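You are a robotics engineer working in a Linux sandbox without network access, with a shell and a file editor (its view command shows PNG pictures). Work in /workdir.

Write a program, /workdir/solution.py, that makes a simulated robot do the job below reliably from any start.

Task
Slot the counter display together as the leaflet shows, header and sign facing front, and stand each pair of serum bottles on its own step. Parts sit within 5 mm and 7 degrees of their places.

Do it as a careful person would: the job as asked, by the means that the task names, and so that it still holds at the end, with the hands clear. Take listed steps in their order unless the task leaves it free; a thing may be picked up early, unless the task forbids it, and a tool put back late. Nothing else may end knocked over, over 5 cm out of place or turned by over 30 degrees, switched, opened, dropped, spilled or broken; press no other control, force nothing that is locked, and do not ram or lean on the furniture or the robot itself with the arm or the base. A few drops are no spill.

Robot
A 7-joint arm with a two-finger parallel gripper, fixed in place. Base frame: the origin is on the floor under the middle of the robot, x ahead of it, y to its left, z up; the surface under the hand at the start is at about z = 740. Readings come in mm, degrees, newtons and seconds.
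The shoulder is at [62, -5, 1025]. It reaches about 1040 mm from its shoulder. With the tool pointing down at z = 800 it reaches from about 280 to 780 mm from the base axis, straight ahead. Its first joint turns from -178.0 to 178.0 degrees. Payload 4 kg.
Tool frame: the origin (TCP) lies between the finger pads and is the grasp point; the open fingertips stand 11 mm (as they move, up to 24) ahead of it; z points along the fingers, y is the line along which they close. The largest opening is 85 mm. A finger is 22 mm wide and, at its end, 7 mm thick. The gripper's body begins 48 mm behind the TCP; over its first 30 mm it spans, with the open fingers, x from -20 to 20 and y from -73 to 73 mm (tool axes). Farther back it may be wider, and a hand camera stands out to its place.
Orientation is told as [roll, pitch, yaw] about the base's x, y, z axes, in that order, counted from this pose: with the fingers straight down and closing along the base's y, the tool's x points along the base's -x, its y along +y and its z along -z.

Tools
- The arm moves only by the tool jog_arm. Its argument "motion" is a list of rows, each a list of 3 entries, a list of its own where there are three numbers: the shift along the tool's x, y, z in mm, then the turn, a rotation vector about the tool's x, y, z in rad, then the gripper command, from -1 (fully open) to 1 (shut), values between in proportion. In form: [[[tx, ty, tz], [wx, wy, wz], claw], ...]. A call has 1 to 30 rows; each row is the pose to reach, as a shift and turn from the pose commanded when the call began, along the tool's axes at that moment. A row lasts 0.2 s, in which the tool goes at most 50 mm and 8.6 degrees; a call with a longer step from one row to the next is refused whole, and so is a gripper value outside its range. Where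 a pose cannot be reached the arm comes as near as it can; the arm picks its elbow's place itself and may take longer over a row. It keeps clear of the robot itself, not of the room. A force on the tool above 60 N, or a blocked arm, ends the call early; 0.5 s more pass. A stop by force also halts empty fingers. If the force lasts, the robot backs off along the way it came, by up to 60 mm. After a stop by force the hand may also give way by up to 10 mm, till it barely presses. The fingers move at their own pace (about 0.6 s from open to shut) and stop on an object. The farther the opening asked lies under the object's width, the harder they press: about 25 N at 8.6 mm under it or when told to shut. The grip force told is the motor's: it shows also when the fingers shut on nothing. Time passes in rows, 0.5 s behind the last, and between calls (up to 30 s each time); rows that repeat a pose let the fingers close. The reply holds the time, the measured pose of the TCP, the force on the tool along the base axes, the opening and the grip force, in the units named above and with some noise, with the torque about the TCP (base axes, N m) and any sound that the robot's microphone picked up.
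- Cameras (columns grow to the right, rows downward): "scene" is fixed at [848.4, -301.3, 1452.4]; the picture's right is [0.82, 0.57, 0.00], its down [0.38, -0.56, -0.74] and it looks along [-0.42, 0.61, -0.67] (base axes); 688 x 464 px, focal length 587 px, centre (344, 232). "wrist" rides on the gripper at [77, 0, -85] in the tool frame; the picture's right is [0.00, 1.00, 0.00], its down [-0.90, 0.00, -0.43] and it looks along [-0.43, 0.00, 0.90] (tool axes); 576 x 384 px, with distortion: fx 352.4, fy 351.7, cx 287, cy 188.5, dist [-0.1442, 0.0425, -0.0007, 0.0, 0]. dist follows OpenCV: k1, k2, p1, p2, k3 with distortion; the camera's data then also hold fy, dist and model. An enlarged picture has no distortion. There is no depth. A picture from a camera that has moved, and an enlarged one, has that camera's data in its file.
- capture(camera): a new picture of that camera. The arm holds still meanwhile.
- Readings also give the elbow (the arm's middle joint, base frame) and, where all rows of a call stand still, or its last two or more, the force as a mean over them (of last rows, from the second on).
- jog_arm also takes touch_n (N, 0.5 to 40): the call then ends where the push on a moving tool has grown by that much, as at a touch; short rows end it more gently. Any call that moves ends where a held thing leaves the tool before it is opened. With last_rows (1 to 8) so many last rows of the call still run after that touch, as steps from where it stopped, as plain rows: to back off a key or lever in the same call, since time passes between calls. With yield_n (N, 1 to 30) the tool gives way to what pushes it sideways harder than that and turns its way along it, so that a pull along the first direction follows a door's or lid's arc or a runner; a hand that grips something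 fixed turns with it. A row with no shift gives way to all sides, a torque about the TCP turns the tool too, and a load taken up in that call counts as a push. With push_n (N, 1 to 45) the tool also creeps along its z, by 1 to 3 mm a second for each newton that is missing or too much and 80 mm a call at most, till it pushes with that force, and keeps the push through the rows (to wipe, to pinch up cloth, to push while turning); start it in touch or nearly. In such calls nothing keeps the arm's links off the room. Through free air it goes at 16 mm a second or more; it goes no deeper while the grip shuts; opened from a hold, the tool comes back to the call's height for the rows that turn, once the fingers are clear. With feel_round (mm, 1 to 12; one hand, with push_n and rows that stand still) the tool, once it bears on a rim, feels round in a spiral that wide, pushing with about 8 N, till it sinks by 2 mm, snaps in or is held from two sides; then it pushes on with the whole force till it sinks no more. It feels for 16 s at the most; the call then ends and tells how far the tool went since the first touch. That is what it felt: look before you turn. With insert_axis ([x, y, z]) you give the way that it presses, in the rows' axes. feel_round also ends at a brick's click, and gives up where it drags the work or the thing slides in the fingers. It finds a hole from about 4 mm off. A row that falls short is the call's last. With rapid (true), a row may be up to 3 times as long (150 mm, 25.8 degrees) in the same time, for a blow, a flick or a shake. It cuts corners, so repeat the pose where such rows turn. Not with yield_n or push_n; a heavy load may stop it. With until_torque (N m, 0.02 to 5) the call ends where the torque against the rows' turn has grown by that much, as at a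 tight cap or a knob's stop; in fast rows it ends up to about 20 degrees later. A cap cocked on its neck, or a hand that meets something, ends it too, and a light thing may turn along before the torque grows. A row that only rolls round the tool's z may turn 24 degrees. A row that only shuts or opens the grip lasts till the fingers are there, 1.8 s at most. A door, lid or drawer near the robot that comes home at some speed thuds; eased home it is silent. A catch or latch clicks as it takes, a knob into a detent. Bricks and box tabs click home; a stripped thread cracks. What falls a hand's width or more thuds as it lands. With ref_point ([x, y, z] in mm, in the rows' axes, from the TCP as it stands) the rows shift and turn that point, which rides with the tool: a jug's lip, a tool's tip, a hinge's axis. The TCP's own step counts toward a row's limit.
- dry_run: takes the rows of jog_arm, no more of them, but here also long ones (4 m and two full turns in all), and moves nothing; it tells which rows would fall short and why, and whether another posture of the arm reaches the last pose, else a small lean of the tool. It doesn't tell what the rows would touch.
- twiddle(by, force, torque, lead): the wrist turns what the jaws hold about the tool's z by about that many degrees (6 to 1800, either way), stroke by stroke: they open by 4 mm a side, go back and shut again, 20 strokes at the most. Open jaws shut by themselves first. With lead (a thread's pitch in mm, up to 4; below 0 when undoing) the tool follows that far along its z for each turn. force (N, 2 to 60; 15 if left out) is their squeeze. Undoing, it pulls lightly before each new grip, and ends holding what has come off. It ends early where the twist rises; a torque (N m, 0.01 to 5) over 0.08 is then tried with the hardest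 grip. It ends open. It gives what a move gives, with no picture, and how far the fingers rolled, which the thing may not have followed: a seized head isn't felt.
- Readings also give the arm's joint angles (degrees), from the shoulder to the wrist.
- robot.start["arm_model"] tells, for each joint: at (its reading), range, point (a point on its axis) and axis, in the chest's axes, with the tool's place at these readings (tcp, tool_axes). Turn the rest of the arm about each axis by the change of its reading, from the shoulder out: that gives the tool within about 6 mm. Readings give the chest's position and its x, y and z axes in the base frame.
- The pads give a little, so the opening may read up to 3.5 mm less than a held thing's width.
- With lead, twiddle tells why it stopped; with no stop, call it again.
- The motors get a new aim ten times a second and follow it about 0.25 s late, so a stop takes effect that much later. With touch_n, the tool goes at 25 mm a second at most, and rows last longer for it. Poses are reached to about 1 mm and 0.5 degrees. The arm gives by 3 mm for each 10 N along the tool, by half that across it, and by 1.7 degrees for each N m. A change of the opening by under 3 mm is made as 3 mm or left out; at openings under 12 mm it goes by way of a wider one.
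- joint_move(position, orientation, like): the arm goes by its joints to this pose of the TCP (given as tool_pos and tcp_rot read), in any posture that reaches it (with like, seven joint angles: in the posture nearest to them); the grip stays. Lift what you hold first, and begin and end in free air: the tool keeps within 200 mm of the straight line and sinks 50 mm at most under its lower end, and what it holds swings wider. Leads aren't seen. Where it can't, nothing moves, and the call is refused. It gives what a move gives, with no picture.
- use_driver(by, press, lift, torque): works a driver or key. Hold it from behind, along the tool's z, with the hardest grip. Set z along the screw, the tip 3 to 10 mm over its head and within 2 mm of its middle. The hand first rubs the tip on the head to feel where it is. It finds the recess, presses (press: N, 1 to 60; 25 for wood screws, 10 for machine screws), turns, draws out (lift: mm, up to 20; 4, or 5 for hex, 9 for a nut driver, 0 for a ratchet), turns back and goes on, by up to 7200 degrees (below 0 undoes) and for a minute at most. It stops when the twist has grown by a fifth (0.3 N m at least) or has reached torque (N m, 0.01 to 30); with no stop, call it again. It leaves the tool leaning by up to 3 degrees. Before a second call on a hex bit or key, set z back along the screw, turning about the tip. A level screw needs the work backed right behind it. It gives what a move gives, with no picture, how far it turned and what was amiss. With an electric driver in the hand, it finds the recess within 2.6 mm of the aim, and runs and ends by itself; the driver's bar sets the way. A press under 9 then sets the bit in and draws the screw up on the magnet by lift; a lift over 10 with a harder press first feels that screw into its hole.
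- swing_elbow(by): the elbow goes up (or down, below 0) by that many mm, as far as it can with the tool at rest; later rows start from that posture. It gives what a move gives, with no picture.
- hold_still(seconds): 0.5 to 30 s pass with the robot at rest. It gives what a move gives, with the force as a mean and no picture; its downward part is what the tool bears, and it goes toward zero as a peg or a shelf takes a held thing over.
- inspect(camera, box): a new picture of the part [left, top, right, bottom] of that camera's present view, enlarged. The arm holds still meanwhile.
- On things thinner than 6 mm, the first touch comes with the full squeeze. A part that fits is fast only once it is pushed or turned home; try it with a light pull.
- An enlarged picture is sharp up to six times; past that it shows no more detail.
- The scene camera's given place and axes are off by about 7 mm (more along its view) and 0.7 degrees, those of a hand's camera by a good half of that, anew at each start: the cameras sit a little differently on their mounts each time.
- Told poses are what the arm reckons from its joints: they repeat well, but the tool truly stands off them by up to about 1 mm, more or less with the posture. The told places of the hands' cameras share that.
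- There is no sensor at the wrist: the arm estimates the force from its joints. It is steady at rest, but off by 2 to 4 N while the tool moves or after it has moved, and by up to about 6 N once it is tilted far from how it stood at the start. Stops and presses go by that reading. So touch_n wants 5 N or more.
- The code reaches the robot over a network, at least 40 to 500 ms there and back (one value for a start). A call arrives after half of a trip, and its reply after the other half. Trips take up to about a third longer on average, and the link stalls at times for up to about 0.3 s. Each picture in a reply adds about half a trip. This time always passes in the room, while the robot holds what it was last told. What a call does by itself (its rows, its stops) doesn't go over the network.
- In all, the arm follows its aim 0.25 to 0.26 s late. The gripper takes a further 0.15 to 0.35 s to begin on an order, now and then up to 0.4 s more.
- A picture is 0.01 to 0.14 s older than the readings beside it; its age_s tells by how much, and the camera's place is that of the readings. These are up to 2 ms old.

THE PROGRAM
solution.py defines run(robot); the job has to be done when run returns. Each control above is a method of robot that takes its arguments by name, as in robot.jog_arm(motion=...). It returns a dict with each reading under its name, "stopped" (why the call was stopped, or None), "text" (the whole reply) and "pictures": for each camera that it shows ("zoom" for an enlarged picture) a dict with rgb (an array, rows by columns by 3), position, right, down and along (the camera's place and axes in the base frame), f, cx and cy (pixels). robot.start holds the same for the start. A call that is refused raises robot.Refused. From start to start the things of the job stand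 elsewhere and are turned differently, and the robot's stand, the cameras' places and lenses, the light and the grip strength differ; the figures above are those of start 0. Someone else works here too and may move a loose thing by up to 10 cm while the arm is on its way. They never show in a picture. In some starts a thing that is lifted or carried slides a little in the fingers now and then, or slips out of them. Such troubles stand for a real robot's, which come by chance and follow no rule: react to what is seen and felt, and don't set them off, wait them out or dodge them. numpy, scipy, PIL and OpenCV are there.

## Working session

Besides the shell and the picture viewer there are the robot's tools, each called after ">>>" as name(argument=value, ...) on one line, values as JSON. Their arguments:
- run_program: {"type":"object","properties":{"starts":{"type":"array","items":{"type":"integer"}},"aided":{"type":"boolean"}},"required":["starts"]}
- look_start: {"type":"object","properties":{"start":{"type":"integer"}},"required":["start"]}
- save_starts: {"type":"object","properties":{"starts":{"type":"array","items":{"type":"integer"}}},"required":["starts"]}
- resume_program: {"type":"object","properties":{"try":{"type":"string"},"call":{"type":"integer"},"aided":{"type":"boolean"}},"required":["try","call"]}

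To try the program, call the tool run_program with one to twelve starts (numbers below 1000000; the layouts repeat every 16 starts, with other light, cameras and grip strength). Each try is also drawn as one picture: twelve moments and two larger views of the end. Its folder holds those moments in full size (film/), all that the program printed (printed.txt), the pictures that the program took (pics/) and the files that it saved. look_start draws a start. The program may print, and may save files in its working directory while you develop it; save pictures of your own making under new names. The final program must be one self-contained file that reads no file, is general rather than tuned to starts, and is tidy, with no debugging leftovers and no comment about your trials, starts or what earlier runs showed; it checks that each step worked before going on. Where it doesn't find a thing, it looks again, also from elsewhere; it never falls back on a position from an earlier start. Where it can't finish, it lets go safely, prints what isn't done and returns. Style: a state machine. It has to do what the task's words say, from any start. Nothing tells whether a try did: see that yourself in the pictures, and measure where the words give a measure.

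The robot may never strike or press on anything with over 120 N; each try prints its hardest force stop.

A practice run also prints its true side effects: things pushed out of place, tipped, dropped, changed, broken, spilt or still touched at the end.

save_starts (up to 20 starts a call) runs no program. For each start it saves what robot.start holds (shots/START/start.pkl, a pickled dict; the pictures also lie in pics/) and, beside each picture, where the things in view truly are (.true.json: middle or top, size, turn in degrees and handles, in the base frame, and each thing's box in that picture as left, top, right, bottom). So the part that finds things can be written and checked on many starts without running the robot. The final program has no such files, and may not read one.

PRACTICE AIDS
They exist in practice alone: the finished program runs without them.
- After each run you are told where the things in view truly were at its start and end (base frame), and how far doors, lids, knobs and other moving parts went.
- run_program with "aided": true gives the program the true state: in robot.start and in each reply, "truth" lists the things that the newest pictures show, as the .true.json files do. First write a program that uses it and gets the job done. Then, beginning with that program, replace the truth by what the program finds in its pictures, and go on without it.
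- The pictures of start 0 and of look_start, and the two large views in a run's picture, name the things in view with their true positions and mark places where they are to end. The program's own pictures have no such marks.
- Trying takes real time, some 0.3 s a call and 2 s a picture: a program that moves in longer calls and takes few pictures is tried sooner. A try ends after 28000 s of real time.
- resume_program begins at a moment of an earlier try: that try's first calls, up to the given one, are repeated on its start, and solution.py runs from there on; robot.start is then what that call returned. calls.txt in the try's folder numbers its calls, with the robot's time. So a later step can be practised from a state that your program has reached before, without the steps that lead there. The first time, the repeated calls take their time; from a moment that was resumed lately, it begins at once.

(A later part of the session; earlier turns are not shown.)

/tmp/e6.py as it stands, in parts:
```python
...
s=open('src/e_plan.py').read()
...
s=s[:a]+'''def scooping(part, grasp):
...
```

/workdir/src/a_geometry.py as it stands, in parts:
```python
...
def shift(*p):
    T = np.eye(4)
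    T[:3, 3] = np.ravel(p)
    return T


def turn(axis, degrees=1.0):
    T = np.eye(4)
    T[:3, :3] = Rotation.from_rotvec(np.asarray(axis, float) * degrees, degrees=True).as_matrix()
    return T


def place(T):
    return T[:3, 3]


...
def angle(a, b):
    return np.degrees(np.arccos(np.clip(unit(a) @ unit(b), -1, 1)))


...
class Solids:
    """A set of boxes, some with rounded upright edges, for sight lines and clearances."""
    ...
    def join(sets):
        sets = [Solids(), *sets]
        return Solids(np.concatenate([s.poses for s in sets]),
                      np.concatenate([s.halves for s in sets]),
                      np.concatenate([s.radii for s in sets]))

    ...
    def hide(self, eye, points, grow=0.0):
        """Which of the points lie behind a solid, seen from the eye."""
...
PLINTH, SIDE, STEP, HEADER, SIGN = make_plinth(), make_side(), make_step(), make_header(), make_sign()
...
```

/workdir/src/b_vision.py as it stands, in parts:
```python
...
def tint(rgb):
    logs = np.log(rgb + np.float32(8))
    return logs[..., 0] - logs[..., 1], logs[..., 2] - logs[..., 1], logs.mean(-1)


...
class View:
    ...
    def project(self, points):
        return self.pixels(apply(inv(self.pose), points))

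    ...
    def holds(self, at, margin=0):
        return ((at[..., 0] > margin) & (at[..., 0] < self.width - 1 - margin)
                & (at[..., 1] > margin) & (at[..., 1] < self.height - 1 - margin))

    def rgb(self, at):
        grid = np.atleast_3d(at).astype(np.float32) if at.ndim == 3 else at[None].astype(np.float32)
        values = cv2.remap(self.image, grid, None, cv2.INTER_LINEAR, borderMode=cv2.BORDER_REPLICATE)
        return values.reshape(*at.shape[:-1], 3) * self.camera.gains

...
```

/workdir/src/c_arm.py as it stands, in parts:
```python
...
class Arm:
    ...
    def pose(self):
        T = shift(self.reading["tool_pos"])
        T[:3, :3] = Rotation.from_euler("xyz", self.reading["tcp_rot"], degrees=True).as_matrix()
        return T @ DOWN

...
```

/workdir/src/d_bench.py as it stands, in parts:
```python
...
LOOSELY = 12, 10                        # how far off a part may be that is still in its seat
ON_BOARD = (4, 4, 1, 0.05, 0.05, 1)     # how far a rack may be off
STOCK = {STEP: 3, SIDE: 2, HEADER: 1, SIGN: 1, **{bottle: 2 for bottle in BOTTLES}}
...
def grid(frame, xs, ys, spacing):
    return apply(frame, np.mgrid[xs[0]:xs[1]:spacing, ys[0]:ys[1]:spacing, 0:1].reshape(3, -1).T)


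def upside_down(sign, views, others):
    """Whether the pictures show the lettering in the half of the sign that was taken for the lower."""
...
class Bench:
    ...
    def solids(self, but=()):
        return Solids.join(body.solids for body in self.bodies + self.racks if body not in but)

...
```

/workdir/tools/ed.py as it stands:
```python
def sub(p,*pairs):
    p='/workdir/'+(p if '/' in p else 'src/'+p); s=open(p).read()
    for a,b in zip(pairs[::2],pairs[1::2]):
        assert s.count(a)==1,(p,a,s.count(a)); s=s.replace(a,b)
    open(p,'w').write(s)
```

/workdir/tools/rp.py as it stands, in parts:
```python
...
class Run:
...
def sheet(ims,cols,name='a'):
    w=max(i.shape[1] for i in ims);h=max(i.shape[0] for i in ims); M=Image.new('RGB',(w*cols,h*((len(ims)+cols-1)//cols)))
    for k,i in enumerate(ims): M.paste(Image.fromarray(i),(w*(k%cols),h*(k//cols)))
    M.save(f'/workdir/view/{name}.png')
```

```bash
cd /workdir && cat src/e_plan.py; cat tools/build.py
```

```text
from d_bench import *


# ------------------------------------------------------------------ grasps and routes

MARGIN = 25.0       # the room that the hand and its load keep on their way
STAND_OFF = 50.0    # how far back the hand stops to look before it grasps
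HOVER = 22.0        # how far over its place a part is held for the last look
SKIM = 5.0          # from how high the fingertips feel their way down beside a flat part
RIM = 6.0           # how far the fingers reach over the edge of a plate that they scoop up
STAGING = 2.0       # the cost of setting a part down and taking it anew


@dataclass(eq=False)
class Grasp:
    pose: np.ndarray        # the tool in the part's frame
    width: float            # what it holds
    opening: float          # how wide the fingers come in
    release: float          # how wide they let go
    cost: float
    skims: bool = False     # whether the fingertips have to reach down to what the part lies on
    scoop: float = 0.0      # the fingers' slant, if it takes a lying plate by an edge with a gap under it
    sure: bool = True       # whether the part can be measured well enough in it to be seated


@lru_cache(maxsize=None)
def hand_points(opening):
    return hand_solids(opening).surface(9)


def pinches(point, closing, way, tilts, openings, cost=0.0, beyond=0.0, skims=False):
    """Grasps whose pads end at or beyond a point, tilted about the line along which they close."""
    attitude = np.eye(4)
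    attitude[:3, :3] = np.array([np.cross(closing, way), closing, way]).T
    back = shift(0, 0, beyond - tip_reach(openings[0]))
    return [Grasp(shift(point) @ attitude @ turn(Y, tilt) @ flip @ back, *openings, cost, skims)
            for tilt in tilts for flip in (UPRIGHT, HALF_TURN)]


def edge_pinches(shape, point, closing, openings, cost):
    """Grasps across the edges of a plate, from either face and at any slant."""
    grasps = []
    for way in (shape.normal, -shape.normal):
        for tilt in range(-60, 61, 15):
            corner = 11 * abs(np.sin(np.radians(tilt)))
            for past, skims in ((-1.0, True), (5.0, False)):
                tips = point + way * (shape.thickness / 2 + past - corner)
                grasps += pinches(tips, closing, way, [tilt], openings, cost + skims, skims=skims)
    return grasps


@lru_cache(maxsize=None)
def usual_grasps(shape):
    """Grasps from above for a part that stands upright."""
    tilts = range(-45, 46, 5)
    if shape is SIDE:
        return pinches((0, 36, 4), X, -Z, range(-20, 21, 4), (6, 30, 17))
    if shape is STEP:
        return [grasp for x in (0, 25, 50) for grasp in
                pinches((x, 0, -6.5), Y, -Z, tilts[1::2], (44, 62, 55), 0.02 * x)]
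    if shape is HEADER:
        return [grasp for x in range(-60, 61, 15) for grasp in
                pinches((x, 0, header_top(x) - 50), Y, -Z, tilts, (6, 34, 44), 0.01 * abs(x))]
    if shape is SIGN:
        return [grasp for z in (7, 11) for grasp in
                pinches((0, 0, z), Y, -Z, range(-20, 21, 10), (4, 16, 15), 0.3 * (z - 4))]
    return pinches((0, 0, 3), Y, -Z, (0, 5, 10, 20), (26, 44, 37))


@lru_cache(maxsize=None)
def all_grasps(shape):
    """The usual grasps, and those for a part that has fallen."""
    all_round, grasps = range(0, 360, 15), []
    if shape is SIDE:
        for y, z in ((30, 0), (70, 20), (65, -50), (0, -50), (-65, -50)):
            grasps += pinches((0, y, z), X, -Z, all_round, (6, 24, 17), 1.5, 8)
        grasps += edge_pinches(SIDE, np.array([0, 79.5, 56]), Y, (25, 39, 37), 2)
        grasps += edge_pinches(SIDE, np.array([0, 53, 25]), Y, (78, 85, 85), 3)
        grasps += edge_pinches(SIDE, np.array([0, -62, -48.5]), Z, (55, 69, 67), 3)
    elif shape is STEP:
        for x in (0, 45, 78):
            grasps += pinches((x, 0, 0), Y, -Z, all_round, (44, 60, 55), 1 + 0.01 * x, 5)
        for x, y in product((0, 45), (-19, 19)):
            grasps += pinches((x, y, 0), Z, -Y, all_round, (30, 46, 42), 2, 14)
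    elif shape is HEADER:
        for x, z in product((-75, 0, 75), (-25, 15)):
            grasps += pinches((x, 0, z), Y, -Z, all_round, (6, 24, 20), 1.5, 8)
        rim = [((x, 0, header_top(x)), -unit(np.array([x / 98 ** 2, 0, (header_top(x) - 23.5) / 29 ** 2])))
               for x in 98 * np.cos(np.radians(range(10, 171, 5)))]
        rim += [((x, 0, -52.5), Z) for x in (-86, *range(-56, 57, 8), 86)]
        rim += [((x, 0, z), -X * np.sign(x)) for x, z in product((-98, 98), range(-42, 20, 8))]
        for (point, way), (slant, opening, cost) in product(rim, ((40, 22, 3), (50, 27, 5))):
            grasps += [replace(grasp, scoop=slant, sure=False)
                       for grasp in pinches(point, Y, way, [0], (6, opening, 20), cost, RIM)]
    elif shape is SIGN:
        for x, z in product((-22, 0, 22), (-7, 7)):
            grasps += pinches((x, 0, z), Y, -Z, all_round, (4, 16, 15), 2, 4)
        for z in (-9, 9):
            grasps += edge_pinches(SIGN, Z * z, X, (80, 85, 85), 3)
        for x in (-22, 22):
            grasps += edge_pinches(SIGN, X * x, Z, (42, 56, 54), 2)
    else:
        for z, tilt in product((0, -10), range(35, 136, 10)):
            cos, sin = np.cos(np.radians(tilt)), np.sin(np.radians(tilt))
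            across = pinches((0, 0, z - 10 * cos), Y, -Z, [tilt], (26, 42, 37), 1, (7.5 - 11 * abs(cos)) / sin)
            grasps += [replace(grasp, sure=False) for grasp in across]
    hands = {grasp.opening: hand_solids(grasp.opening) for grasp in grasps}
    return usual_grasps(shape) + [grasp for grasp in grasps
                                  if hands[grasp.opening].at(grasp.pose).clearance(shape.points) > 1.5]


def scooping(part, grasp):
    """The tool's poses before the edge of a lying plate, with a fingertip under it, and on the way up."""
    flat = part.pose @ grasp.pose
    fingers, under = flat[:3, 2], -np.sign(flat[2, 1])
    hinge, inward = part.points[(part.points @ fingers).argmax()], unit(fingers * [1, 1, 0])
    angles = np.linspace(0, grasp.scoop + 90 - angle(fingers, Z), 6)
    turns = [turned_about(hinge, np.cross(Z, inward), degrees) for degrees in angles]
    T = turns[-1] @ flat
    edge = apply(flat, (0, under * grasp.width / 2, tip_reach(grasp.width) - RIM))
    pad = apply(T, (0, under * grasp.opening / 2, tip_reach(grasp.opening) - RIM))
    arc = [shift(apply(raised, edge) - pad + 2 * inward) @ T for raised in turns]
    return [shift(-9 * inward) @ arc[0], *arc]


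# The planner's rounds: the grasps, how often the part may be taken anew, and the cost that ends the search.
SEARCH_ORDER = [(usual_grasps, 0, 9), (usual_grasps, 1, 14), (all_grasps, 0, 10), (all_grasps, 1, 19),
                (all_grasps, 4, np.inf)]


@dataclass
class Plan:
    part: Body
    grasp: Grasp
    source: Spot        # where the part rests, as the twin pose that the grasp refers to
    target: Spot        # where it is to go, likewise
    cost: float


class Planner:
    """Chooses grasps and collision-free ways within the arm's reach."""

    def __init__(self, arm):
        self.arm = arm
        self.mishaps = []       # poses that the tool failed to reach or to grasp at

    def held_over(self, spot, grasp, height):
        """The tool's pose with the part lifted out of a spot, leaning as the reach demands; and the lean."""
        T = shift(Z * height) @ spot.pose @ grasp.pose
        across = unit(T[:3, 1] * [1, 1, 0])
        facing = across @ self.arm.outward(place(T))
        pivot = place(spot.pose) + Z * spot.mouth - across * np.sign(facing) * (grasp.width / 2 - 3)
        return self.arm.lean(T, pivot, np.cross(Z, across) if abs(facing) > 0.6 else None)

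    def before(self, T):
        """The pose from which the hand goes straight in to T."""
        return self.arm.lean(T @ shift(0, 0, -STAND_OFF), apply(T, (0, 0, 10)))[0]

    def room(self, T, grasp, opening, obstacles):
        """The room round the hand and the wrist at a grasp and on the way to it."""
        points, wrist = hand_points(opening), self.arm.wrist(T)
        room = obstacles.clearance(apply(T, points))
        if grasp.skims and room > -1:
            room = obstacles.clearance(apply(shift(Z * SKIM) @ T, points))
        if room > 0:
            forearm = wrist - self.arm.forearm(wrist) * np.array([[0], [90], [180]])
            room = min(room, obstacles.clearance(apply(self.before(T), points)),
                       obstacles.distances(forearm).min() - 75)
        return room

    def failures(self, T):
        return sum(norm(place(T) - place(pose)) < 80 and norm(offset(T, pose)[3:]) < 18 for pose in self.mishaps)

    def access(self, spot, grasp, opening, obstacles):
        """The cheapest way to hold a part in a spot with this grasp: (cost, twin spot)."""
        options = []
        for twin in spot.shape.twins:
            T = spot.pose @ twin @ grasp.pose
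            if T[2, 2] < 0.1 and (abs(T[2, 1]) < 0.3 or not spot.shape.round):
                way, tilt = replace(spot, pose=spot.pose @ twin), angle(T[:3, 2], -Z)
                top, lean = self.held_over(way, grasp, spot.depth)
                cramped = norm((self.arm.wrist(top) - self.arm.shoulder)[:2]) < 0.39 * self.arm.span
                if lean <= spot.lean and self.arm.at_ease(top) and not cramped:
                    options.append((4 * lean / spot.lean + 0.1 * lean + 0.015 * tilt + 0.0005 * tilt ** 2
                                    + abs(self.arm.roll(T)) / 100 + 1.5 * self.failures(T) ** 2, way))
        best = np.inf, None
        for cost, way in sorted(options, key=lambda option: option[0]):
            if cost < best[0]:
                room = self.room(self.held_over(way, grasp, 0)[0], grasp, opening, obstacles)
                cost += 0.1 * max(9 - room, 0) ** 2
                if room > 0.5 and cost < best[0]:
                    best = cost, way
        return best

    def scoop_access(self, part, grasp, obstacles):
        """What it costs to scoop a plate up, and the spot that it is raised to."""
        if abs((part.pose @ grasp.pose)[2, 1]) > 0.8:
            way = scooping(part, grasp)
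            room = min(self.room(T, grasp, grasp.opening, obstacles) for T in way[:2])
            if room > 0 and self.arm.at_ease(way[0]) and self.arm.at_ease(way[1]):
                raised = Spot(part.shape, way[-1] @ inv(grasp.pose), 10, 0, 2)
                cost, spot = self.access(raised, grasp, grasp.opening, obstacles)
                return cost + 0.5 * max(5 - room, 0), spot
        return np.inf, None

    def plan(self, bench, part, seat, held=None, direct=True):
        """The next move of a part toward a seat, if need be to a spot where it can be taken anew.

        With direct off, the part is only to be set down out of the way. Returns None if that can't be done.
        """
        obstacles, goal = bench.obstacles([part]), bench.goal(seat)
        source = None if held else bench.spot_of(part)

        @lru_cache(maxsize=None)
        def access(spot, grasp):
            if spot is goal and not grasp.sure:
                return np.inf, None
            return self.access(spot, grasp, grasp.release if spot is goal else grasp.opening, obstacles)

        @lru_cache(maxsize=None)
        def pick_up(grasp):
            return self.scoop_access(part, grasp, obstacles) if grasp.scoop else access(source, grasp)

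        @lru_cache(maxsize=None)
        def stages_for(family):
            return [stage for stage in bench.stages(part, self.arm.shoulder, family is all_grasps)
                    if direct or held or norm(place(stage.pose) - place(part.pose)) > 100]

        def onward_costs(stages, grasps, regrasps):
            """What it costs to bring the part to the seat by way of each stage; legs to stages count half."""
            grasps = [grasp for grasp in grasps if not grasp.scoop and (regrasps > 1 or access(goal, grasp)[1])]
            holds = np.array([[access(stage, grasp)[0] + grasp.cost / 2 for grasp in grasps] for stage in stages])
            seating = np.array([access(goal, grasp)[0] + grasp.cost / 2 for grasp in grasps])
            stops = STAGING + np.array([stage.risk for stage in stages])
            costs = stops + (holds + seating).min(1, initial=np.inf)
            for _ in range(regrasps - 1):
                holding = (holds / 2 + costs[:, None]).min(0)
                costs = np.minimum(costs, stops + (holds / 2 + holding).min(1))
            return costs if direct else np.minimum(costs, 60 + stops)

        best = Plan(part, held, source, goal, np.inf)
        for family, regrasps, enough in SEARCH_ORDER:
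            grasps = family(part.shape)
            picks = {held: (0, None)} if held else {grasp: pick_up(grasp) for grasp in grasps}
            picks = {grasp: pick for grasp, pick in picks.items() if pick[0] < np.inf}
            stages = stages_for(family) if picks and regrasps else []
            targets = [(goal, 1, 0)] if direct else []
            if stages:
                targets += zip(stages, [0.5] * len(stages), onward_costs(stages, grasps, regrasps))
            targets.sort(key=lambda target: target[2])
            for (target, share, onward), (grasp, (pick, start)) in product(targets, picks.items()):
                if (grasp.cost + pick) * share + onward < best.cost:
                    put, end = access(target, grasp)
                    cost = (grasp.cost + pick + put) * share + onward
                    if cost < best.cost:
                        best = Plan(part, grasp, start, end, cost)
            if best.cost < enough:
                return best
        return None

    def route(self, goal, points, obstacles):
        """Poses to a goal that keep the points (in the tool frame) clear, and the room at each."""
        start = self.arm.pose
        ends = [obstacles.clearance(apply(T, points)) for T in (start, goal)]
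        extremes = points[::len(points) // 60]
        high = max(place(start)[2], place(goal)[2])
        best = np.inf, None, None
        for midway, rise, inward in product((0.5, 0, 1), (0, 20, 40, 65, 90, 120, 160, 200, 260), (0, 70, 140)):
            cost = rise + inward + 100 * (midway != 0.5)
            if cost < best[0]:
                corners = [np.r_[place(T)[:2], high + rise] for T in (start, goal)]
                middle = np.mean(corners, 0)
                corners.insert(1, middle - self.arm.outward(middle) * inward)
                poses = self.arm.sweep(start, goal, corners, midway)
                rooms = np.array([obstacles.clearance(apply(T, points)) for T in poses])
                swung = np.array([[norm((apply(T, extremes) - apply(end, extremes))[:, :2], axis=1).min()
                                   for T in poses] for end in (start, goal)])
                wanted = np.minimum(MARGIN, (np.array(ends)[:, None] - 1 + 0.4 * swung).min(0))
                cost += 25 * max((wanted - rooms).max(), 0) + 250 * any(not self.arm.at_ease(T) for T in poses[2:])
                if cost < best[0]:
                    best = cost, poses, rooms
        return best[1:]
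"""build.py [dev] [RUN:CALL[:STATE] ...]: dev adds the hook; RUN:CALL embeds snapshots for resume_program."""
import sys,re,glob,pickle,zlib,base64,os
def source(dev):
    out=''
    for p in sorted(glob.glob('/workdir/src/[a-f]_*.py'))+['/workdir/tools/devhook.py']*dev:
        s=re.sub(r'\Afrom [a-z]_\w+ import \*\n\n\n','',open(p).read())
        out+=(s if not out else '\n\n'+s)
    return out
if __name__=='__main__':
    out=source(len(sys.argv)>1); cases=[]
    for a in sys.argv[2:]:
        run,call,*st=a.split(':'); d=f'/workdir/runs/{run}'; rec=pickle.load(open(d+'/calls.pkl','rb'))
        s=[s for s in pickle.load(open(d+'/snaps.pkl','rb')) if s[0]==int(call)][0]
        pos=[c[2]['tool_pos'] for c in rec[:s[0]+1] if c[2] and 'tool_pos' in c[2]][-1]
        cases.append((rec[0][2],s[0],st[0] if st else s[1],s[2],pos))
    if cases: out=out.replace('RESUME=None','RESUME=%r'%base64.b64encode(zlib.compress(pickle.dumps(cases))))
    if os.environ.get('UNTIL'): out=out.replace('UNTIL=None','UNTIL=%r'%os.environ['UNTIL'])
    if os.environ.get('DROP'): out=out.replace('DROP=None','DROP=%s'%os.environ['DROP'])
    open('/workdir/solution.py','w').write(out)
```

```bash
cd /workdir && PYTHONPATH=tools:$PYTHONPATH python - <<'E'
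from ed import sub
sub('src/d_bench.py',"ON_BOARD = (4, 4, 1, 0.05, 0.05, 1)     # how far a rack may be off","ON_BOARD = (4, 4, 0, 0, 0, 1)           # how far a rack may be off")
E
grep -n "ON_BOARD =" src/d_bench.py; sed -n '/^def refine/,/^def fit_one/p' src/b_vision.py; python tools/build.py dev 045_start608:371; ls -la solution.py
```

```text
14:ON_BOARD = (4, 4, 0, 0, 0, 1)           # how far a rack may be off
def refine(bodies, views, plays, reaches, others=Solids(), cameras=None):
    """Moves models onto the pictures' edges and returns one Fit for each body.

    reaches tells how far to look in each round. cameras maps each camera that is to be
    corrected along with the bodies to its freedom.
    """
    cameras = cameras or {}
    mounts = {camera: camera.correction for camera in cameras}
    block = {camera: len(plays) + k for k, camera in enumerate(cameras)}
    spread = np.concatenate([np.zeros(0), *(play.freedom for play in plays), *cameras.values()])
    prior = 1 / np.maximum(spread, 1e-3) ** 2
    x = np.zeros((len(spread) // 6, 6))

    def pose_of(body):
        pose = body.pose
        for play, change in zip(plays, x):
            if body in play.bodies:
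                pose = play.frame @ twist(change) @ inv(play.frame) @ pose
        return pose

    def lever(frame, points, slope):
        return np.c_[slope @ frame[:3, :3], np.radians(np.cross(points - place(frame), slope)) @ frame[:3, :3]]

    for reach in reaches:
        poses = [pose_of(body) for body in bodies]
        solids = [body.shape.solids.at(pose) for body, pose in zip(bodies, poses)]
        rows, tally = [], np.zeros((len(bodies), 2, 3))
        for k, (body, pose) in enumerate(zip(bodies, poses)):
            rest = Solids.join([others, *solids[:k], *solids[k + 1:]]).near(place(pose), 260)
            within = min([reach] + [play.reach for play in plays if body in play.bodies])
            for view in views:
                found = match_edges(body.shape, pose, view, rest, within)
                if found is None:
                    continue
                points, slope, miss, error, quality, length, along = found
                J = np.zeros((len(miss), *x.shape))
                for n, play in enumerate(plays):
                    if body in play.bodies:
                        J[:, n] = lever(play.frame, points, slope)
                if view.camera in cameras:
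                    J[:, block[view.camera]] = -lever(view.pose, points, slope)
                rows.append(np.c_[J.reshape(len(miss), -1), miss, error, quality ** 2 * length / 8])
                shown = (quality > 0.25) & (np.abs(miss) < 0.5 + 2 * error)
                tally[k] += np.array([length, length * shown]) @ along ** 2
        if not rows:
            break
        rows = np.concatenate(rows)
        J, (miss, error, weight) = rows[:, :-3], rows[:, -3:].T
        step = np.zeros(x.size)
        for width in (reach, reach / 2, reach / 3, reach / 4):
            w = weight / error ** 2 / (1 + ((miss - J @ step) / np.maximum(1.3 * error, width)) ** 2) ** 2
            step = np.linalg.solve(J.T @ (J * w[:, None]) + np.diag(prior), J.T @ (w * miss) - prior * x.ravel())
        x += step.reshape(x.shape)
        for camera, n in block.items():
            camera.correction = mounts[camera] @ twist(x[n])
    return [Fit(pose_of(body), seen.sum(), shown.sum() / max(seen.sum(), 1),
                (shown / np.maximum(seen, 1))[seen >= 0.15 * seen.sum()].min())
            for body, (seen, shown) in zip(bodies, tally)]


def fit_one(shape, pose, views, freedom, others=Solids(), reaches=NEAR, frame=None):
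-rw-r--r-- 1 agent agent 125093 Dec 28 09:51 solution.py
```

>>> resume_program(try="045_start608", call=371, aided=true)

```text
start 608: the program ran to its end; ended at 711 s after 82 calls; force stops 0; side effects: none; picture: runs/046_start608/film.png
truly, at the start (base frame, mm): display side middle [313.0, 397.0, 824.0], turned -45.0 degrees; display side middle [270.0, 440.0, 824.0], turned -45.0 degrees; display step middle [712.0, 217.0, 763.0], turned -45.0 degrees; serum bottle middle [429.0, 168.0, 782.0], turned -20.0 degrees; serum bottle middle [313.0, 301.0, 782.0], turned -23.0 degrees; display step middle [655.0, 161.0, 763.0], turned -45.0 degrees; serum bottle middle [511.0, 86.0, 782.0], turned 30.0 degrees; serum bottle middle [400.0, 219.0, 782.0], turned -45.0 degrees; display step middle [599.0, 104.0, 763.0], turned -45.0 degrees; serum bottle middle [346.0, 250.0, 782.0], turned -70.0 degrees; serum bottle middle [470.0, 127.0, 782.0], turned 5.0 degrees; display header middle [362.0, 574.0, 800.0], turned -45.0 degrees; display sign middle [206.0, 511.0, 769.0], turned -45.0 degrees; display work board middle [457.0, 316.0, 750.0], turned -45.0 degrees; display plinth middle [486.0, 345.0, 761.0], turned -45.0 degrees
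truly, at the end (base frame, mm): display side middle [542.0, 307.0, 830.0], turned -45.0 degrees; display side middle [443.0, 407.0, 830.0], turned -45.0 degrees; display step middle [524.0, 388.0, 867.0], turned -46.0 degrees; serum bottle middle [471.0, 291.0, 850.0], turned -17.0 degrees; serum bottle middle [426.0, 337.0, 850.0], turned -36.0 degrees; display step middle [487.0, 351.0, 837.0], turned -46.0 degrees; serum bottle middle [509.0, 327.0, 880.0], turned 51.0 degrees; serum bottle middle [464.0, 374.0, 880.0], turned -30.0 degrees; display step middle [449.0, 314.0, 807.0], turned -46.0 degrees; serum bottle middle [502.0, 411.0, 910.0], turned -65.0 degrees; serum bottle middle [547.0, 365.0, 910.0], turned 30.0 degrees; display header middle [550.0, 413.0, 912.0], turned -45.0 degrees; display sign middle [416.0, 281.0, 781.0], turned 134.0 degrees; display work board middle [457.0, 316.0, 750.0], turned -45.0 degrees; display plinth middle [486.0, 349.0, 761.0], turned -45.0 degrees
The display stands complete.
```

```bash
cd /workdir && ls runs/046_start608/pics | tail -3; PYTHONPATH=tools:$PYTHONPATH python tools/lg.py 046 12 | cut -c1-200
```

```text
501_wrist.png
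502_zoom.json
502_zoom.png
== 046_start608 layout 0 710s The display stands complete.
   sign         371 0s choose>approach sign cost 15.0 to '' lean 0.0 0.0 tilt 42 30 w4 at(-314.2 -80.9 40.0)t90 cpu50
   sign         397 624s choose>approach sign cost 10.1 to '' lean 0.0 0.0 tilt 60 30 w4 at(-219.4 -85.7 21.0)t0
   sign         411 653s aim>insert slip(0.2 1.8 -4.4 0.7 0.1 -0.5) fit 282/0.97 err(0.7 0.5 1.4) tilt 1/180 | base fit 308/0.94 err(-0.3 0.2 -0.2) tilt 0/0
   END worst mm bottle 2.4, deg sign 180
```

View /workdir/runs/046_start608/film.png

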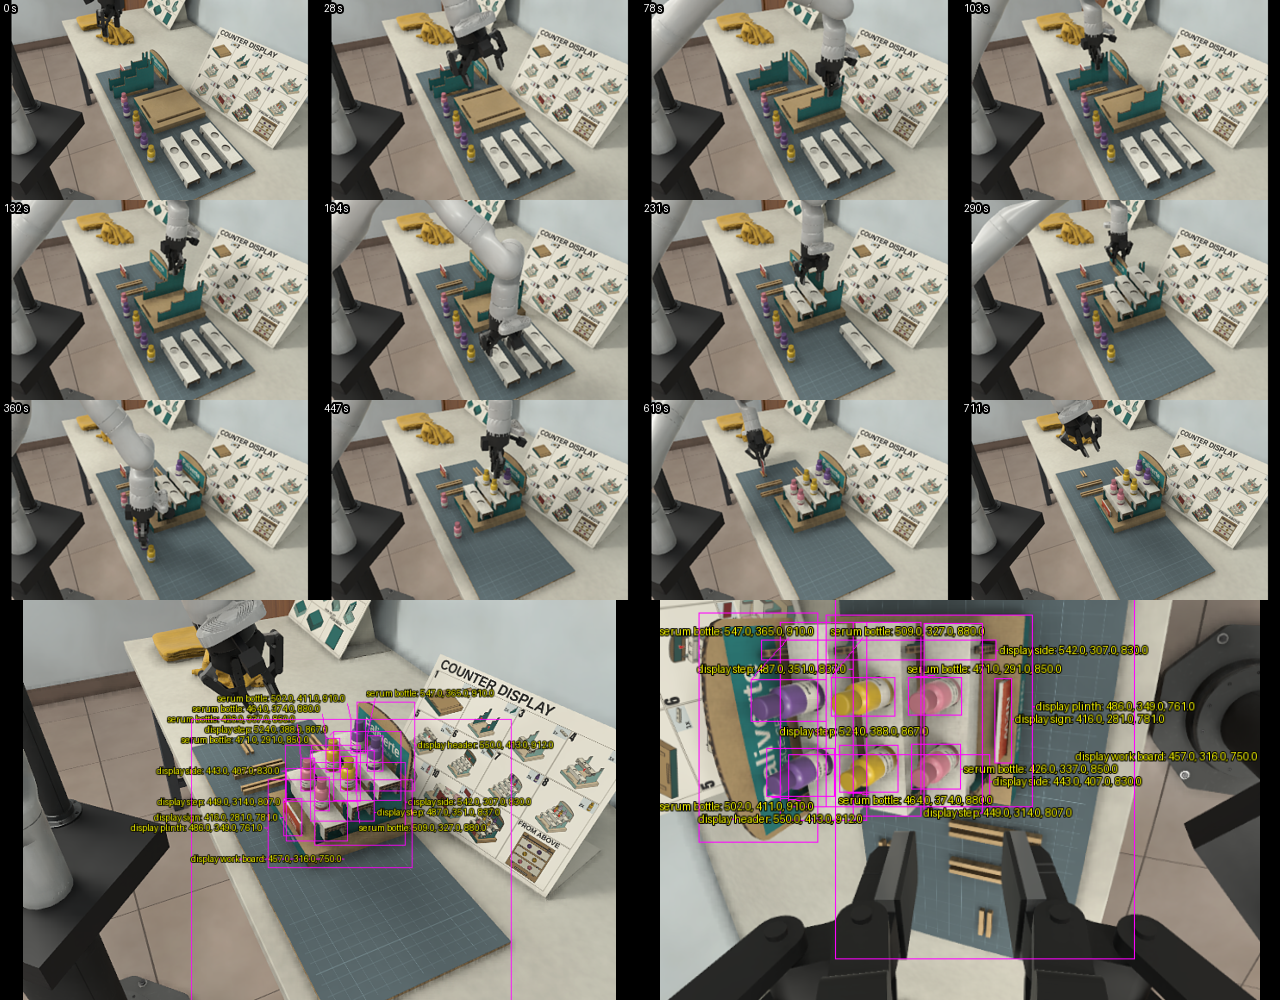

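View /workdir/runs/046_start608/pics/502_zoom.png

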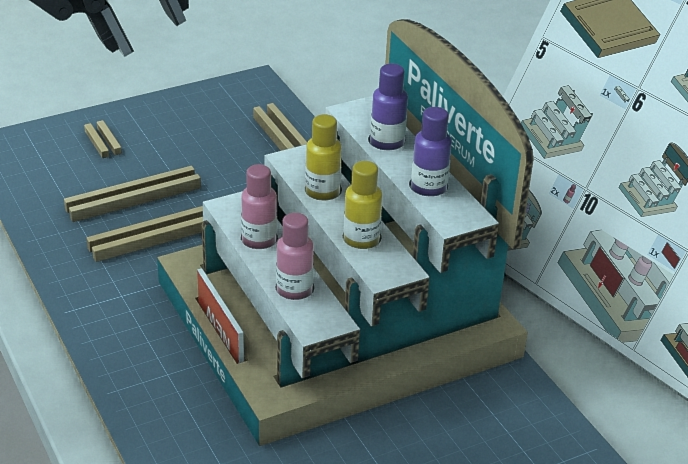

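```bash
cd /workdir && cat tools/rp.py; cut -c1-230 runs/046_start608/printed.txt | head -60
```

```text
"""Offline replay helpers: r=Run('013_start4'); job=r.job(call[,state]); r.view(job,call)."""
import sys,glob,pickle,types,time,os
sys.path.insert(0,'/workdir/tools'); import build
S=types.ModuleType('S'); sys.modules['S']=S; exec(compile(build.source(True),'/workdir/solution.py','exec'),S.__dict__)
globals().update({k:v for k,v in S.__dict__.items() if not k.startswith('__')})
from PIL import Image
np.set_printoptions(suppress=True,precision=2,linewidth=170)
class Diverged(Exception): pass
class Run:
    Refused=type('Refused',(Exception,),{})
    def __init__(s,name):
        s.d=glob.glob(f'/workdir/runs/{name}*')[0] if '_' not in name else f'/workdir/runs/{name}'
        s.rec=pickle.load(open(s.d+'/calls.pkl','rb')); s.n=0
        s.snaps=pickle.load(open(s.d+'/snaps.pkl','rb')) if os.path.exists(s.d+'/snaps.pkl') else []
        fs=sorted(glob.glob(s.d+'/pics/*.png'),key=lambda f:int(os.path.basename(f).split('_')[0]))
        calls=[n for n,c in enumerate(s.rec) if n and c[2] and c[2]['pictures']]
        s.files={n:[f] for n,f in zip(calls[::-1],fs[::-1])}; s.files[0]=fs[:2]
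        s.start=s.reply(0)
    def reply(s,n):
        r=dict(s.rec[n][2]); P={}
        for k,p in r['pictures'].items():
            f=[q for q in s.files.get(n,[]) if q.endswith(k+'.png')]
            P[k]={**p,'rgb':np.array(Image.open(f[0]).convert('RGB')) if f else np.full((464,688,3) if k=='scene' else (384,576,3),128,np.uint8)}
        r['pictures']=P; return r
    def take(s,kind):
        """next recorded reply of this kind; moves may be split differently"""
        if kind=='jog_arm':
            if s.n+1<len(s.rec) and s.rec[s.n+1][0]==kind: s.n+=1
            return s.reply(max(k for k in range(s.n+1) if s.rec[k][0] in('jog_arm','start')))
        s.n+=1
        while s.rec[s.n][0]=='jog_arm': s.n+=1; s.cur.arm.reading=s.reply(s.n-1)
        if s.rec[s.n][0]!=kind: raise Diverged((s.n,kind))
        return s.reply(s.n)
    def jog_arm(s,**k): return s.take('jog_arm')
    def capture(s,**k): return s.take('capture')
    def inspect(s,**k): return s.take('inspect')
    def job(s,call=0,state=None):
        job=s.cur=Job(s); s.n=call
        if call or state: restore(job,[q for q in s.snaps if q[0]==call and state in(None,q[1])][0][2])
        return job
    def view(s,job,n):
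        job.arm.reading=s.reply(max(k for k in range(n+1) if s.rec[k][0] in('jog_arm','start') and s.rec[k][2]))
        (k,p),=s.reply(n)['pictures'].items()
        return job.eyes.view(p,'wrist' if k=='wrist' else 'scene')
    def truth(s,n): return s.rec[n][2].get('truth')
def overlay(view,bodies,others=Solids(),s=1,hand=True):
    im=cv2.resize(np.clip(view.image*view.camera.gains*1.2,0,255).astype(np.uint8),None,fx=s,fy=s,interpolation=cv2.INTER_CUBIC)
    if hand:
        cs,_=cv2.findContours(cv2.resize((~view.clear[CUT]).astype(np.uint8),None,fx=s,fy=s),cv2.RETR_LIST,cv2.CHAIN_APPROX_NONE); cv2.drawContours(im,cs,-1,(255,0,255),1)
    for b in bodies:
        m=match_edges(b.shape,b.pose,view,Solids.join([others]+[o.solids for o in bodies if o is not b]),1.2)
        if m is None: continue
        ok=(m[4]>.25)&(abs(m[2])<.5+2*m[3])
        for p,o in zip(view.project(m[0]),ok): cv2.circle(im,tuple(np.round(((p+.5)*s-.5)*16).astype(int)),14,(0,255,0) if o else (255,0,0),-1,cv2.LINE_AA,4)
    return im
def sheet(ims,cols,name='a'):
    w=max(i.shape[1] for i in ims);h=max(i.shape[0] for i in ims); M=Image.new('RGB',(w*cols,h*((len(ims)+cols-1)//cols)))
    for k,i in enumerate(ims): M.paste(Image.fromarray(i),(w*(k%cols),h*(k//cols)))
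    M.save(f'/workdir/view/{name}.png')
The display stands complete.
```

```bash
cd /workdir && cat > /tmp/u.py <<'E'
from rp import *
r=Run('046_start608')
print([(s[0],s[1]) for s in r.snaps])
print([(n,c[0]) for n,c in enumerate(r.rec) if c[0] not in('jog_arm',)])
E
PYTHONPATH=tools:$PYTHONPATH python /tmp/u.py; grep -n "def tint" -A12 src/b_vision.py; grep -n "SIGN" src/a_geometry.py; cat tools/devhook.py | head -80
```

```text
[(371, 'choose'), (371, 'approach'), (376, 'grasp'), (384, 'lift'), (385, 'carry'), (386, 'aim'), (388, 'insert'), (393, 'release'), (395, 'verify'), (397, 'choose'), (397, 'approach'), (401, 'grasp'), (409, 'lift'), (410, 'carry'), (411, 'aim'), (413, 'insert'), (418, 'release'), (420, 'verify'), (422, 'choose'), (422, 'approach'), (426, 'grasp'), (434, 'lift'), (435, 'carry'), (436, 'aim'), (438, 'insert'), (443, 'release'), (445, 'verify'), (447, 'choose'), (447, 'review')]
[(0, 'start'), (1, 'skip'), (2, 'skip'), (3, 'skip'), (4, 'skip'), (5, 'skip'), (6, 'skip'), (7, 'skip'), (8, 'skip'), (9, 'skip'), (10, 'skip'), (11, 'skip'), (12, 'skip'), (13, 'skip'), (14, 'skip'), (15, 'skip'), (16, 'skip'), (17, 'skip'), (18, 'skip'), (19, 'skip'), (20, 'skip'), (21, 'skip'), (22, 'skip'), (23, 'skip'), (24, 'skip'), (25, 'skip'), (26, 'skip'), (27, 'skip'), (28, 'skip'), (29, 'skip'), (30, 'skip'), (31, 'skip'), (32, 'skip'), (33, 'skip'), (34, 'skip'), (35, 'skip'), (36, 'skip'), (37, 'skip'), (38, 'skip'), (39, 'skip'), (40, 'skip'), (41, 'skip'), (42, 'skip'), (43, 'skip'), (44, 'skip'), (45, 'skip'), (46, 'skip'), (47, 'skip'), (48, 'skip'), (49, 'skip'), (50, 'skip'), (51, 'skip'), (52, 'skip'), (53, 'skip'), (54, 'skip'), (55, 'skip'), (56, 'skip'), (57, 'skip'), (58, 'skip'), (59, 'skip'), (60, 'skip'), (61, 'skip'), (62, 'skip'), (63, 'skip'),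 (64, 'skip'), (65, 'skip'), (66, 'skip'), (67, 'skip'), (68, 'skip'), (69, 'skip'), (70, 'skip'), (71, 'skip'), (72, 'skip'), (73, 'skip'), (74, 'skip'), (75, 'skip'), (76, 'skip'), (77, 'skip'), (78, 'skip'), (79, 'skip'), (80, 'skip'), (81, 'skip'), (82, 'skip'), (83, 'skip'), (84, 'skip'), (85, 'skip'), (86, 'skip'), (87, 'skip'), (88, 'skip'), (89, 'skip'), (90, 'skip'), (91, 'skip'), (92, 'skip'), (93, 'skip'), (94, 'skip'), (95, 'skip'), (96, 'skip'), (97, 'skip'), (98, 'skip'), (99, 'skip'), (100, 'skip'), (101, 'skip'), (102, 'skip'), (103, 'skip'), (104, 'skip'), (105, 'skip'), (106, 'skip'), (107, 'skip'), (108, 'skip'), (109, 'skip'), (110, 'skip'), (111, 'skip'), (112, 'skip'), (113, 'skip'), (114, 'skip'), (115, 'skip'), (116, 'skip'), (117, 'skip'), (118, 'skip'), (119, 'skip'), (120, 'skip'), (121, 'skip'), (122, 'skip'), (123, 'skip'), (124, 'skip'), (125, 'skip'), (126, 'skip'), (127, 'skip'), (128, 'skip'), (129, 'skip'), (130, 'skip'), (131, 'skip'), (132, 'skip'), (133, 'skip'), (134, 'skip'), (135, 'skip'), (136, 'skip'), (137, 'skip'), (138, 'skip'), (139, 'skip'), (140, 'skip'), (141, 'skip'), (142, 'skip'), (143, 'skip'), (144, 'skip'), (145, 'skip'), (146, 'skip'), (147, 'skip'), (148, 'skip'), (149, 'skip'), (150, 'skip'), (151, 'skip'), (152, 'skip'), (153, 'skip'), (154, 'skip'), (155, 'skip'), (156, 'skip'), (157, 'skip'), (158, 'skip'), (159, 'skip'), (160, 'skip'), (161, 'skip'), (162, 'skip'), (163, 'skip'), (164, 'skip'), (165, 'skip'), (166, 'skip'), (167, 'skip'), (168, 'skip'), (169, 'skip'), (170, 'skip'), (171, 'skip'), (172, 'skip'), (173, 'skip'), (174, 'skip'), (175, 'skip'), (176, 'skip'), (177, 'skip'), (178, 'skip'), (179, 'skip'), (180, 'skip'), (181, 'skip'), (182, 'skip'), (183, 'skip'), (184, 'skip'), (185, 'skip'), (186,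 'skip'), (187, 'skip'), (188, 'skip'), (189, 'skip'), (190, 'skip'), (191, 'skip'), (192, 'skip'), (193, 'skip'), (194, 'skip'), (195, 'skip'), (196, 'skip'), (197, 'skip'), (198, 'skip'), (199, 'skip'), (200, 'skip'), (201, 'skip'), (202, 'skip'), (203, 'skip'), (204, 'skip'), (205, 'skip'), (206, 'skip'), (207, 'skip'), (208, 'skip'), (209, 'skip'), (210, 'skip'), (211, 'skip'), (212, 'skip'), (213, 'skip'), (214, 'skip'), (215, 'skip'), (216, 'skip'), (217, 'skip'), (218, 'skip'), (219, 'skip'), (220, 'skip'), (221, 'skip'), (222, 'skip'), (223, 'skip'), (224, 'skip'), (225, 'skip'), (226, 'skip'), (227, 'skip'), (228, 'skip'), (229, 'skip'), (230, 'skip'), (231, 'skip'), (232, 'skip'), (233, 'skip'), (234, 'skip'), (235, 'skip'), (236, 'skip'), (237, 'skip'), (238, 'skip'), (239, 'skip'), (240, 'skip'), (241, 'skip'), (242, 'skip'), (243, 'skip'), (244, 'skip'), (245, 'skip'), (246, 'skip'), (247, 'skip'), (248, 'skip'), (249, 'skip'), (250, 'skip'), (251, 'skip'), (252, 'skip'), (253, 'skip'), (254, 'skip'), (255, 'skip'), (256, 'skip'), (257, 'skip'), (258, 'skip'), (259, 'skip'), (260, 'skip'), (261, 'skip'), (262, 'skip'), (263, 'skip'), (264, 'skip'), (265, 'skip'), (266, 'skip'), (267, 'skip'), (268, 'skip'), (269, 'skip'), (270, 'skip'), (271, 'skip'), (272, 'skip'), (273, 'skip'), (274, 'skip'), (275, 'skip'), (276, 'skip'), (277, 'skip'), (278, 'skip'), (279, 'skip'), (280, 'skip'), (281, 'skip'), (282, 'skip'), (283, 'skip'), (284, 'skip'), (285, 'skip'), (286, 'skip'), (287, 'skip'), (288, 'skip'), (289, 'skip'), (290, 'skip'), (291, 'skip'), (292, 'skip'), (293, 'skip'), (294, 'skip'), (295, 'skip'), (296, 'skip'), (297, 'skip'), (298, 'skip'), (299, 'skip'), (300, 'skip'), (301, 'skip'), (302, 'skip'), (303, 'skip'), (304, 'skip'), (305, 'skip'), (306,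 'skip'), (307, 'skip'), (308, 'skip'), (309, 'skip'), (310, 'skip'), (311, 'skip'), (312, 'skip'), (313, 'skip'), (314, 'skip'), (315, 'skip'), (316, 'skip'), (317, 'skip'), (318, 'skip'), (319, 'skip'), (320, 'skip'), (321, 'skip'), (322, 'skip'), (323, 'skip'), (324, 'skip'), (325, 'skip'), (326, 'skip'), (327, 'skip'), (328, 'skip'), (329, 'skip'), (330, 'skip'), (331, 'skip'), (332, 'skip'), (333, 'skip'), (334, 'skip'), (335, 'skip'), (336, 'skip'), (337, 'skip'), (338, 'skip'), (339, 'skip'), (340, 'skip'), (341, 'skip'), (342, 'skip'), (343, 'skip'), (344, 'skip'), (345, 'skip'), (346, 'skip'), (347, 'skip'), (348, 'skip'), (349, 'skip'), (350, 'skip'), (351, 'skip'), (352, 'skip'), (353, 'skip'), (354, 'skip'), (355, 'skip'), (356, 'skip'), (357, 'skip'), (358, 'skip'), (359, 'skip'), (360, 'skip'), (361, 'skip'), (362, 'skip'), (363, 'skip'), (364, 'skip'), (365, 'skip'), (366, 'skip'), (367, 'skip'), (368, 'skip'), (369, 'skip'), (370, 'skip'), (371, 'skip'), (375, 'capture'), (376, 'inspect'), (382, 'capture'), (387, 'capture'), (388, 'inspect'), (396, 'capture'), (397, 'inspect'), (400, 'capture'), (401, 'inspect'), (407, 'capture'), (412, 'capture'), (413, 'inspect'), (421, 'capture'), (422, 'inspect'), (425, 'capture'), (426, 'inspect'), (432, 'capture'), (437, 'capture'), (438, 'inspect'), (446, 'capture'), (447, 'inspect'), (450, 'capture'), (452, 'capture'), (453, 'inspect')]
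18:def tint(rgb):
19-    logs = np.log(rgb + np.float32(8))
20-    return logs[..., 0] - logs[..., 1], logs[..., 2] - logs[..., 1], logs.mean(-1)
21-
22-
23-def likeness(tints, colour):
24-    """How well pixels match a colour of the palette, from 0 to 1."""
25-    red, blue, light = tints
26-    red0, red_spread, blue0, blue_spread, darkest = np.moveaxis(PALETTE[colour], -1, 0)
27-    apart = ((red - red0) / red_spread) ** 2 + ((blue - blue0) / blue_spread) ** 2
28-    return np.clip((light - darkest) * 4 + 0.5, 0, 1) / (1 + (apart / 1.6) ** 3)
29-
30-
271:SIGN_Y, SIGN_SLOT_FLOOR = -97.8, -1.0
288:    for middle, axis, reach, mouth, throat, depth in slots + [((0, SIGN_Y, 13), X, 41, 4.6, 2.6, 3.0)]:
391:PLINTH, SIDE, STEP, HEADER, SIGN = make_plinth(), make_side(), make_step(), make_header(), make_sign()
393:RACKS = {SIDE: make_rack(60, 6.6), HEADER: make_rack(45, 6.6), SIGN: make_rack(25, 4.6)}
import pickle as _pk, time as _tm, traceback as _tb, io as _io, base64 as _b64, zlib as _zl
_SHAPES={s.name:s for s in [PLINTH,SIDE,STEP,HEADER,SIGN,*BOTTLES,RACKS[SIDE]]}
class _P(_pk.Pickler):
    def persistent_id(s,o):
        if isinstance(o,Shape): return ('shape',o.name)
        if isinstance(o,Spot):
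            for k,q in enumerate(SEATS):
                if q is o: return ('seat',k)
        if isinstance(o,type) and globals().get(o.__name__) is o and o.__module__==Job.__module__: return ('cls',o.__name__)
class _U(_pk.Unpickler):
    def persistent_load(s,p): return _SHAPES[p[1]] if p[0]=='shape' else SEATS[p[1]] if p[0]=='seat' else globals()[p[1]]
def snapshot(job):
    d={k:v for k,v in job.__dict__.items() if k not in('robot','arm','eyes','planner','state') and not callable(v)}
    f=_io.BytesIO(); _P(f).dump((d,{k:c.__dict__ for k,c in job.eyes.cameras.items()},job.arm.claw,{k:v for k,v in job.arm.reading.items() if k not in('pictures','truth','text')})); return f.getvalue()
def restore(job,blob):
    d,cams,claw,reading=_U(_io.BytesIO(blob)).load(); job.__dict__.update(d)
    if job.bench and isinstance(job.bench.racks,Solids):
        b=job.bench; parts=b.parts; b.racks=[]; b.parts=[h for k,h in enumerate(b.homes) if h.shape is not HEADER or abs(h.pose[:3,0]@b.frame[:3,0])>.9]; b.note_homes(); b.parts=parts; b.refusals=set(); job.clues=[]
    job.__dict__.setdefault('in_doubt',False)
    if job.bench:
        if not isinstance(job.bench.__dict__.get('traces'),dict):
            old=job.bench.__dict__.get('traces',[]); job.bench.traces={}
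            for q in old: job.bench.traces.setdefault(q.shape,[]).append(q.pose)
        if job.held: job.bench.traces.setdefault(job.plan.part.shape,[job.plan.part.pose])
        for r,h in zip(job.bench.racks,[h for h in job.bench.homes if h.shape in RACKS]): r.shape=RACKS[h.shape]
    job.arm.claw=claw; job.arm.reading=reading
    for k,c in cams.items(): job.eyes.cameras[k].__dict__.update(c)
class _Spy:
    def __init__(s,robot,log,start=None):
        s.r=robot; s.start=start or robot.start; s.Refused=robot.Refused; s.rec=[('start',{},s.strip(s.start))]; s.log=log; s.truth=robot.start.get('truth',[]); s.clock=0; s.snaps=[]
    def strip(s,r): return {**r,'pictures':{k:{a:b for a,b in p.items() if a!='rgb'} for k,p in r.get('pictures',{}).items()}}
    def __getattr__(s,n):
        def f(**k):
            try: r=getattr(s.r,n)(**k)
            except s.Refused as e: s.log('   REFUSED',e); s.rec.append((n,k,None)); raise
            s.rec.append((n,k,s.strip(r))); s.clock=r.get('clock',s.clock)
            if r.get('truth'): s.truth=r['truth']
            ex=[l for l in r['text'].split('\n') if l.startswith('heard')]
            if r['stopped'] and not (k.get('touch_n')==TOUCH and 'as much as was ask' in r['stopped']) or ex: s.log('   !',len(s.rec)-1,str(r['stopped'])[:70],ex,'F',r.get('ft_force'),'w',r.get('width'))
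            return r
        return f
_fo=fit_one; _LAST=[None]
def fit_one(*a,**k):
    _LAST[0]=_fo(*a,**k); return _LAST[0]
def instrument(job,spy,log):
    f1=lambda v:'('+' '.join(f'{x:.1f}' for x in np.ravel(v))+')'
    def terr(b):
        T=[t for t in spy.truth if b.shape.name.split()[-1] in t['name']]
        if not T: return ''
        t=min(T,key=lambda t:norm(t['centre']-place(b.pose))); R=turn(Z,45)[:3,:3]
        return f" err{f1(R@(place(b.pose)-t['centre']))} tilt {angle(b.pose[:3,2],Z):.0f}/{t['tilt']}"
    last={}
    fu=Bench.follow_up
    def follow_up(self,*a,**k):
        last['fits']=fu(self,*a,**k); return last['fits']
    Bench.follow_up=follow_up
    def wrap_(name):
        h=getattr(job,name)
        def g():
            t=_tm.process_time(); n0=len(spy.rec)-1; h0=job.held; nxt=None
            spy.snaps.append((n0,name,snapshot(job)))
            if UNTIL and name=='approach' and job.seat.name.endswith(tuple(UNTIL.split(','))) and job.bench.at_home(job.plan.part): return State.STOP
            try:
                if name=='carry': forced_drop(job,log)
                nxt=h(); return nxt
            finally:
                x=''; b=job.bench; p=job.plan
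                try:
                    fs=lambda q: f" fit {last['fits'][q].seen:.0f}/{last['fits'][q].support:.2f}"
                    if name in('survey','search','review') and b: x='missing '+str([s.name for s in b.missing()])+' '+' '.join(f"{q.shape.name[:4]}{f1(apply(inv(b.frame),place(q.pose)))}t{angle(q.pose[:3,2],Z):.0f}" for q in b.parts if name=='search' and (not any(b.occupant(s,4.5,5.5) is q for s in SEATS)) and not any(norm(place(q.pose)-place(hm.pose))<4 for hm in b.homes))+terr(b.plinth)
                    if name=='choose' and nxt is State.APPROACH: x=f"{job.seat.name} cost {p.cost:.1f} to '{p.target.name}' lean {job.planner.held_over(p.source,p.grasp,p.source.depth)[1]} {job.planner.held_over(p.target,p.grasp,p.target.depth)[1]} tilt {angle((p.source.pose@p.grasp.pose)[:3,2],-Z):.0f} {angle((p.target.pose@p.grasp.pose)[:3,2],-Z):.0f} w{p.grasp.width}{'s'*p.grasp.skims}"+('' if p.target.name else f" at{f1(apply(inv(b.frame),place(p.target.pose)))}t{angle(p.target.pose[:3,2],Z):.0f}")
                    if name=='approach': x=fs(p.part)+terr(p.part)
                    if name=='grasp': x=f'w {job.arm.width}'+(' scoop' if p.grasp.scoop else f' look {_LAST[0].seen:.0f}/{_LAST[0].support:.2f}/{_LAST[0].least:.2f}')
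                    if name=='aim' and job.held: x=f"slip{f1(offset(np.eye(4),inv(job.held.pose)@h0.pose))}"+fs(p.part)+terr(p.part)+' | base'+fs(b.plinth)+terr(b.plinth)
                    if name=='insert' and job.held: x=f"stops {[round(float(c[2]['tool_pos'][2]-place(job.planner.held_over(p.target,job.held,0)[0])[2]),1) for c in spy.rec[n0+1:] if c[2] and c[2]['stopped']]} left {place(job.arm.pose)[2]-place(job.planner.held_over(p.target,job.held,0)[0])[2]:.1f} F{f1(job.arm.reading['ft_force'])} probes {len(job.probes)}"
                    if name=='verify': m=misfit(p.part.shape,p.part.pose,b.seat_pose(job.seat) if p.target.name else p.target.pose); x=f"misfit{f1(m[0])} {m[1]:.1f}"+fs(p.part)+terr(p.part)
                except Exception as e: x='logerr '+repr(e)
                if name not in('carry','release','lift') or nxt is None: log(f"{n0} {spy.clock:.0f}s {name}>{nxt.name.lower() if nxt else 'EXC'} {x}"+(f" cpu{_tm.process_time()-t:.0f}" if _tm.process_time()-t>8 else ''))
        setattr(job,name,g)
    for s in State:
```

```bash
cd /workdir && sed -n '/^def make_sign/,/^def make_rack/p' src/a_geometry.py | head -30; cat > /tmp/u.py <<'E'
from rp import *
r=Run('046_start608')
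ims=[]
def halves(sign,views,others):
    hs = [grid(sign.pose @ shift(0, -2, 0) @ turn(X, 90), (-20, 21), zs, 1.5) for zs in ((4, 13), (-13, -4))]
    out=[]
    for view in views:
        a=angle(view.eye - place(sign.pose), -sign.pose[:3, 1]); o=[round(a)]
        for points in hs:
            at = view.project(points)
            shown = view.holds(at, 2) & ~Solids.join([view.hand, others]).hide(view.eye, points, 0.5)
            red=tint(view.rgb(at))[0][shown]
            o+= [len(red), round(float(red.mean()),2) if len(red) else None]
        out.append(o)
    return out
for call,st,pics in [(376,'grasp',(375,376)),(397,'choose',(396,397)),(401,'grasp',(400,401)),(422,'choose',(421,422)),(426,'grasp',(425,426)),(447,'choose',(446,447)),(447,'review',(450,452,453))]:
    job=r.job(call,st); sign=[p for p in job.bench.parts if p.shape is SIGN][0]
    views=[r.view(job,n) for n in pics]
    print(call,st,halves(sign,views,job.bench.solids([sign])), upside_down(sign,views,job.bench.solids([sign])))
    for v in views:
        c=v.project(place(sign.pose)[None])[0]; pts=v.project(sign.points); h=max(np.ptp(pts,axis=0).max()*.65,20)
        im=np.clip(v.image*v.camera.gains*1.2,0,255).astype(np.uint8)
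        M=np.array([[100/h,0,100-c[0]*100/h],[0,100/h,100-c[1]*100/h]]); ims.append(cv2.warpAffine(im,M,(200,200),flags=cv2.INTER_CUBIC))
sheet(ims,6)
E
PYTHONPATH=tools:$PYTHONPATH python /tmp/u.py
```

```text
def make_sign():
    shape = Shape("sign", RED, [Solids.box((-40, 40), (-2, 2), (-21, 21))],
                  [UPRIGHT, turn(X, 90), turn(X, -90)])
    shape.back, shape.band, shape.proof = WHITE, 3.0, 0.42
    shape.plate([(-40, -21), (40, -21), (40, 21), (-40, 21)], X, Z, 2, RED, WHITE, WHITE)
    return shape


def make_rack(half, gap):
376 grasp [[89, 168, 0.08, 168, 0.05], [75, 168, 0.78, 37, 0.17]] False
397 choose [[89, 168, 0.03, 168, 0.05], [77, 168, 0.6, 168, 0.24]] False
401 grasp [[89, 168, 0.05, 168, 0.0], [76, 5, 0.56, 0, None]] False
422 choose [[90, 168, 0.05, 168, 0.06], [141, 168, 0.0, 140, 0.01]] False
426 grasp [[90, 168, 0.05, 110, 0.03], [141, 168, 0.0, 95, 0.01]] False
447 choose [[90, 168, 0.08, 28, 0.05], [74, 168, 0.69, 28, 0.23]] False
447 review [[82, 168, 0.42, 28, 0.34], [78, 168, 0.57, 28, 0.32], [74, 168, 0.67, 28, 0.23]] False
```

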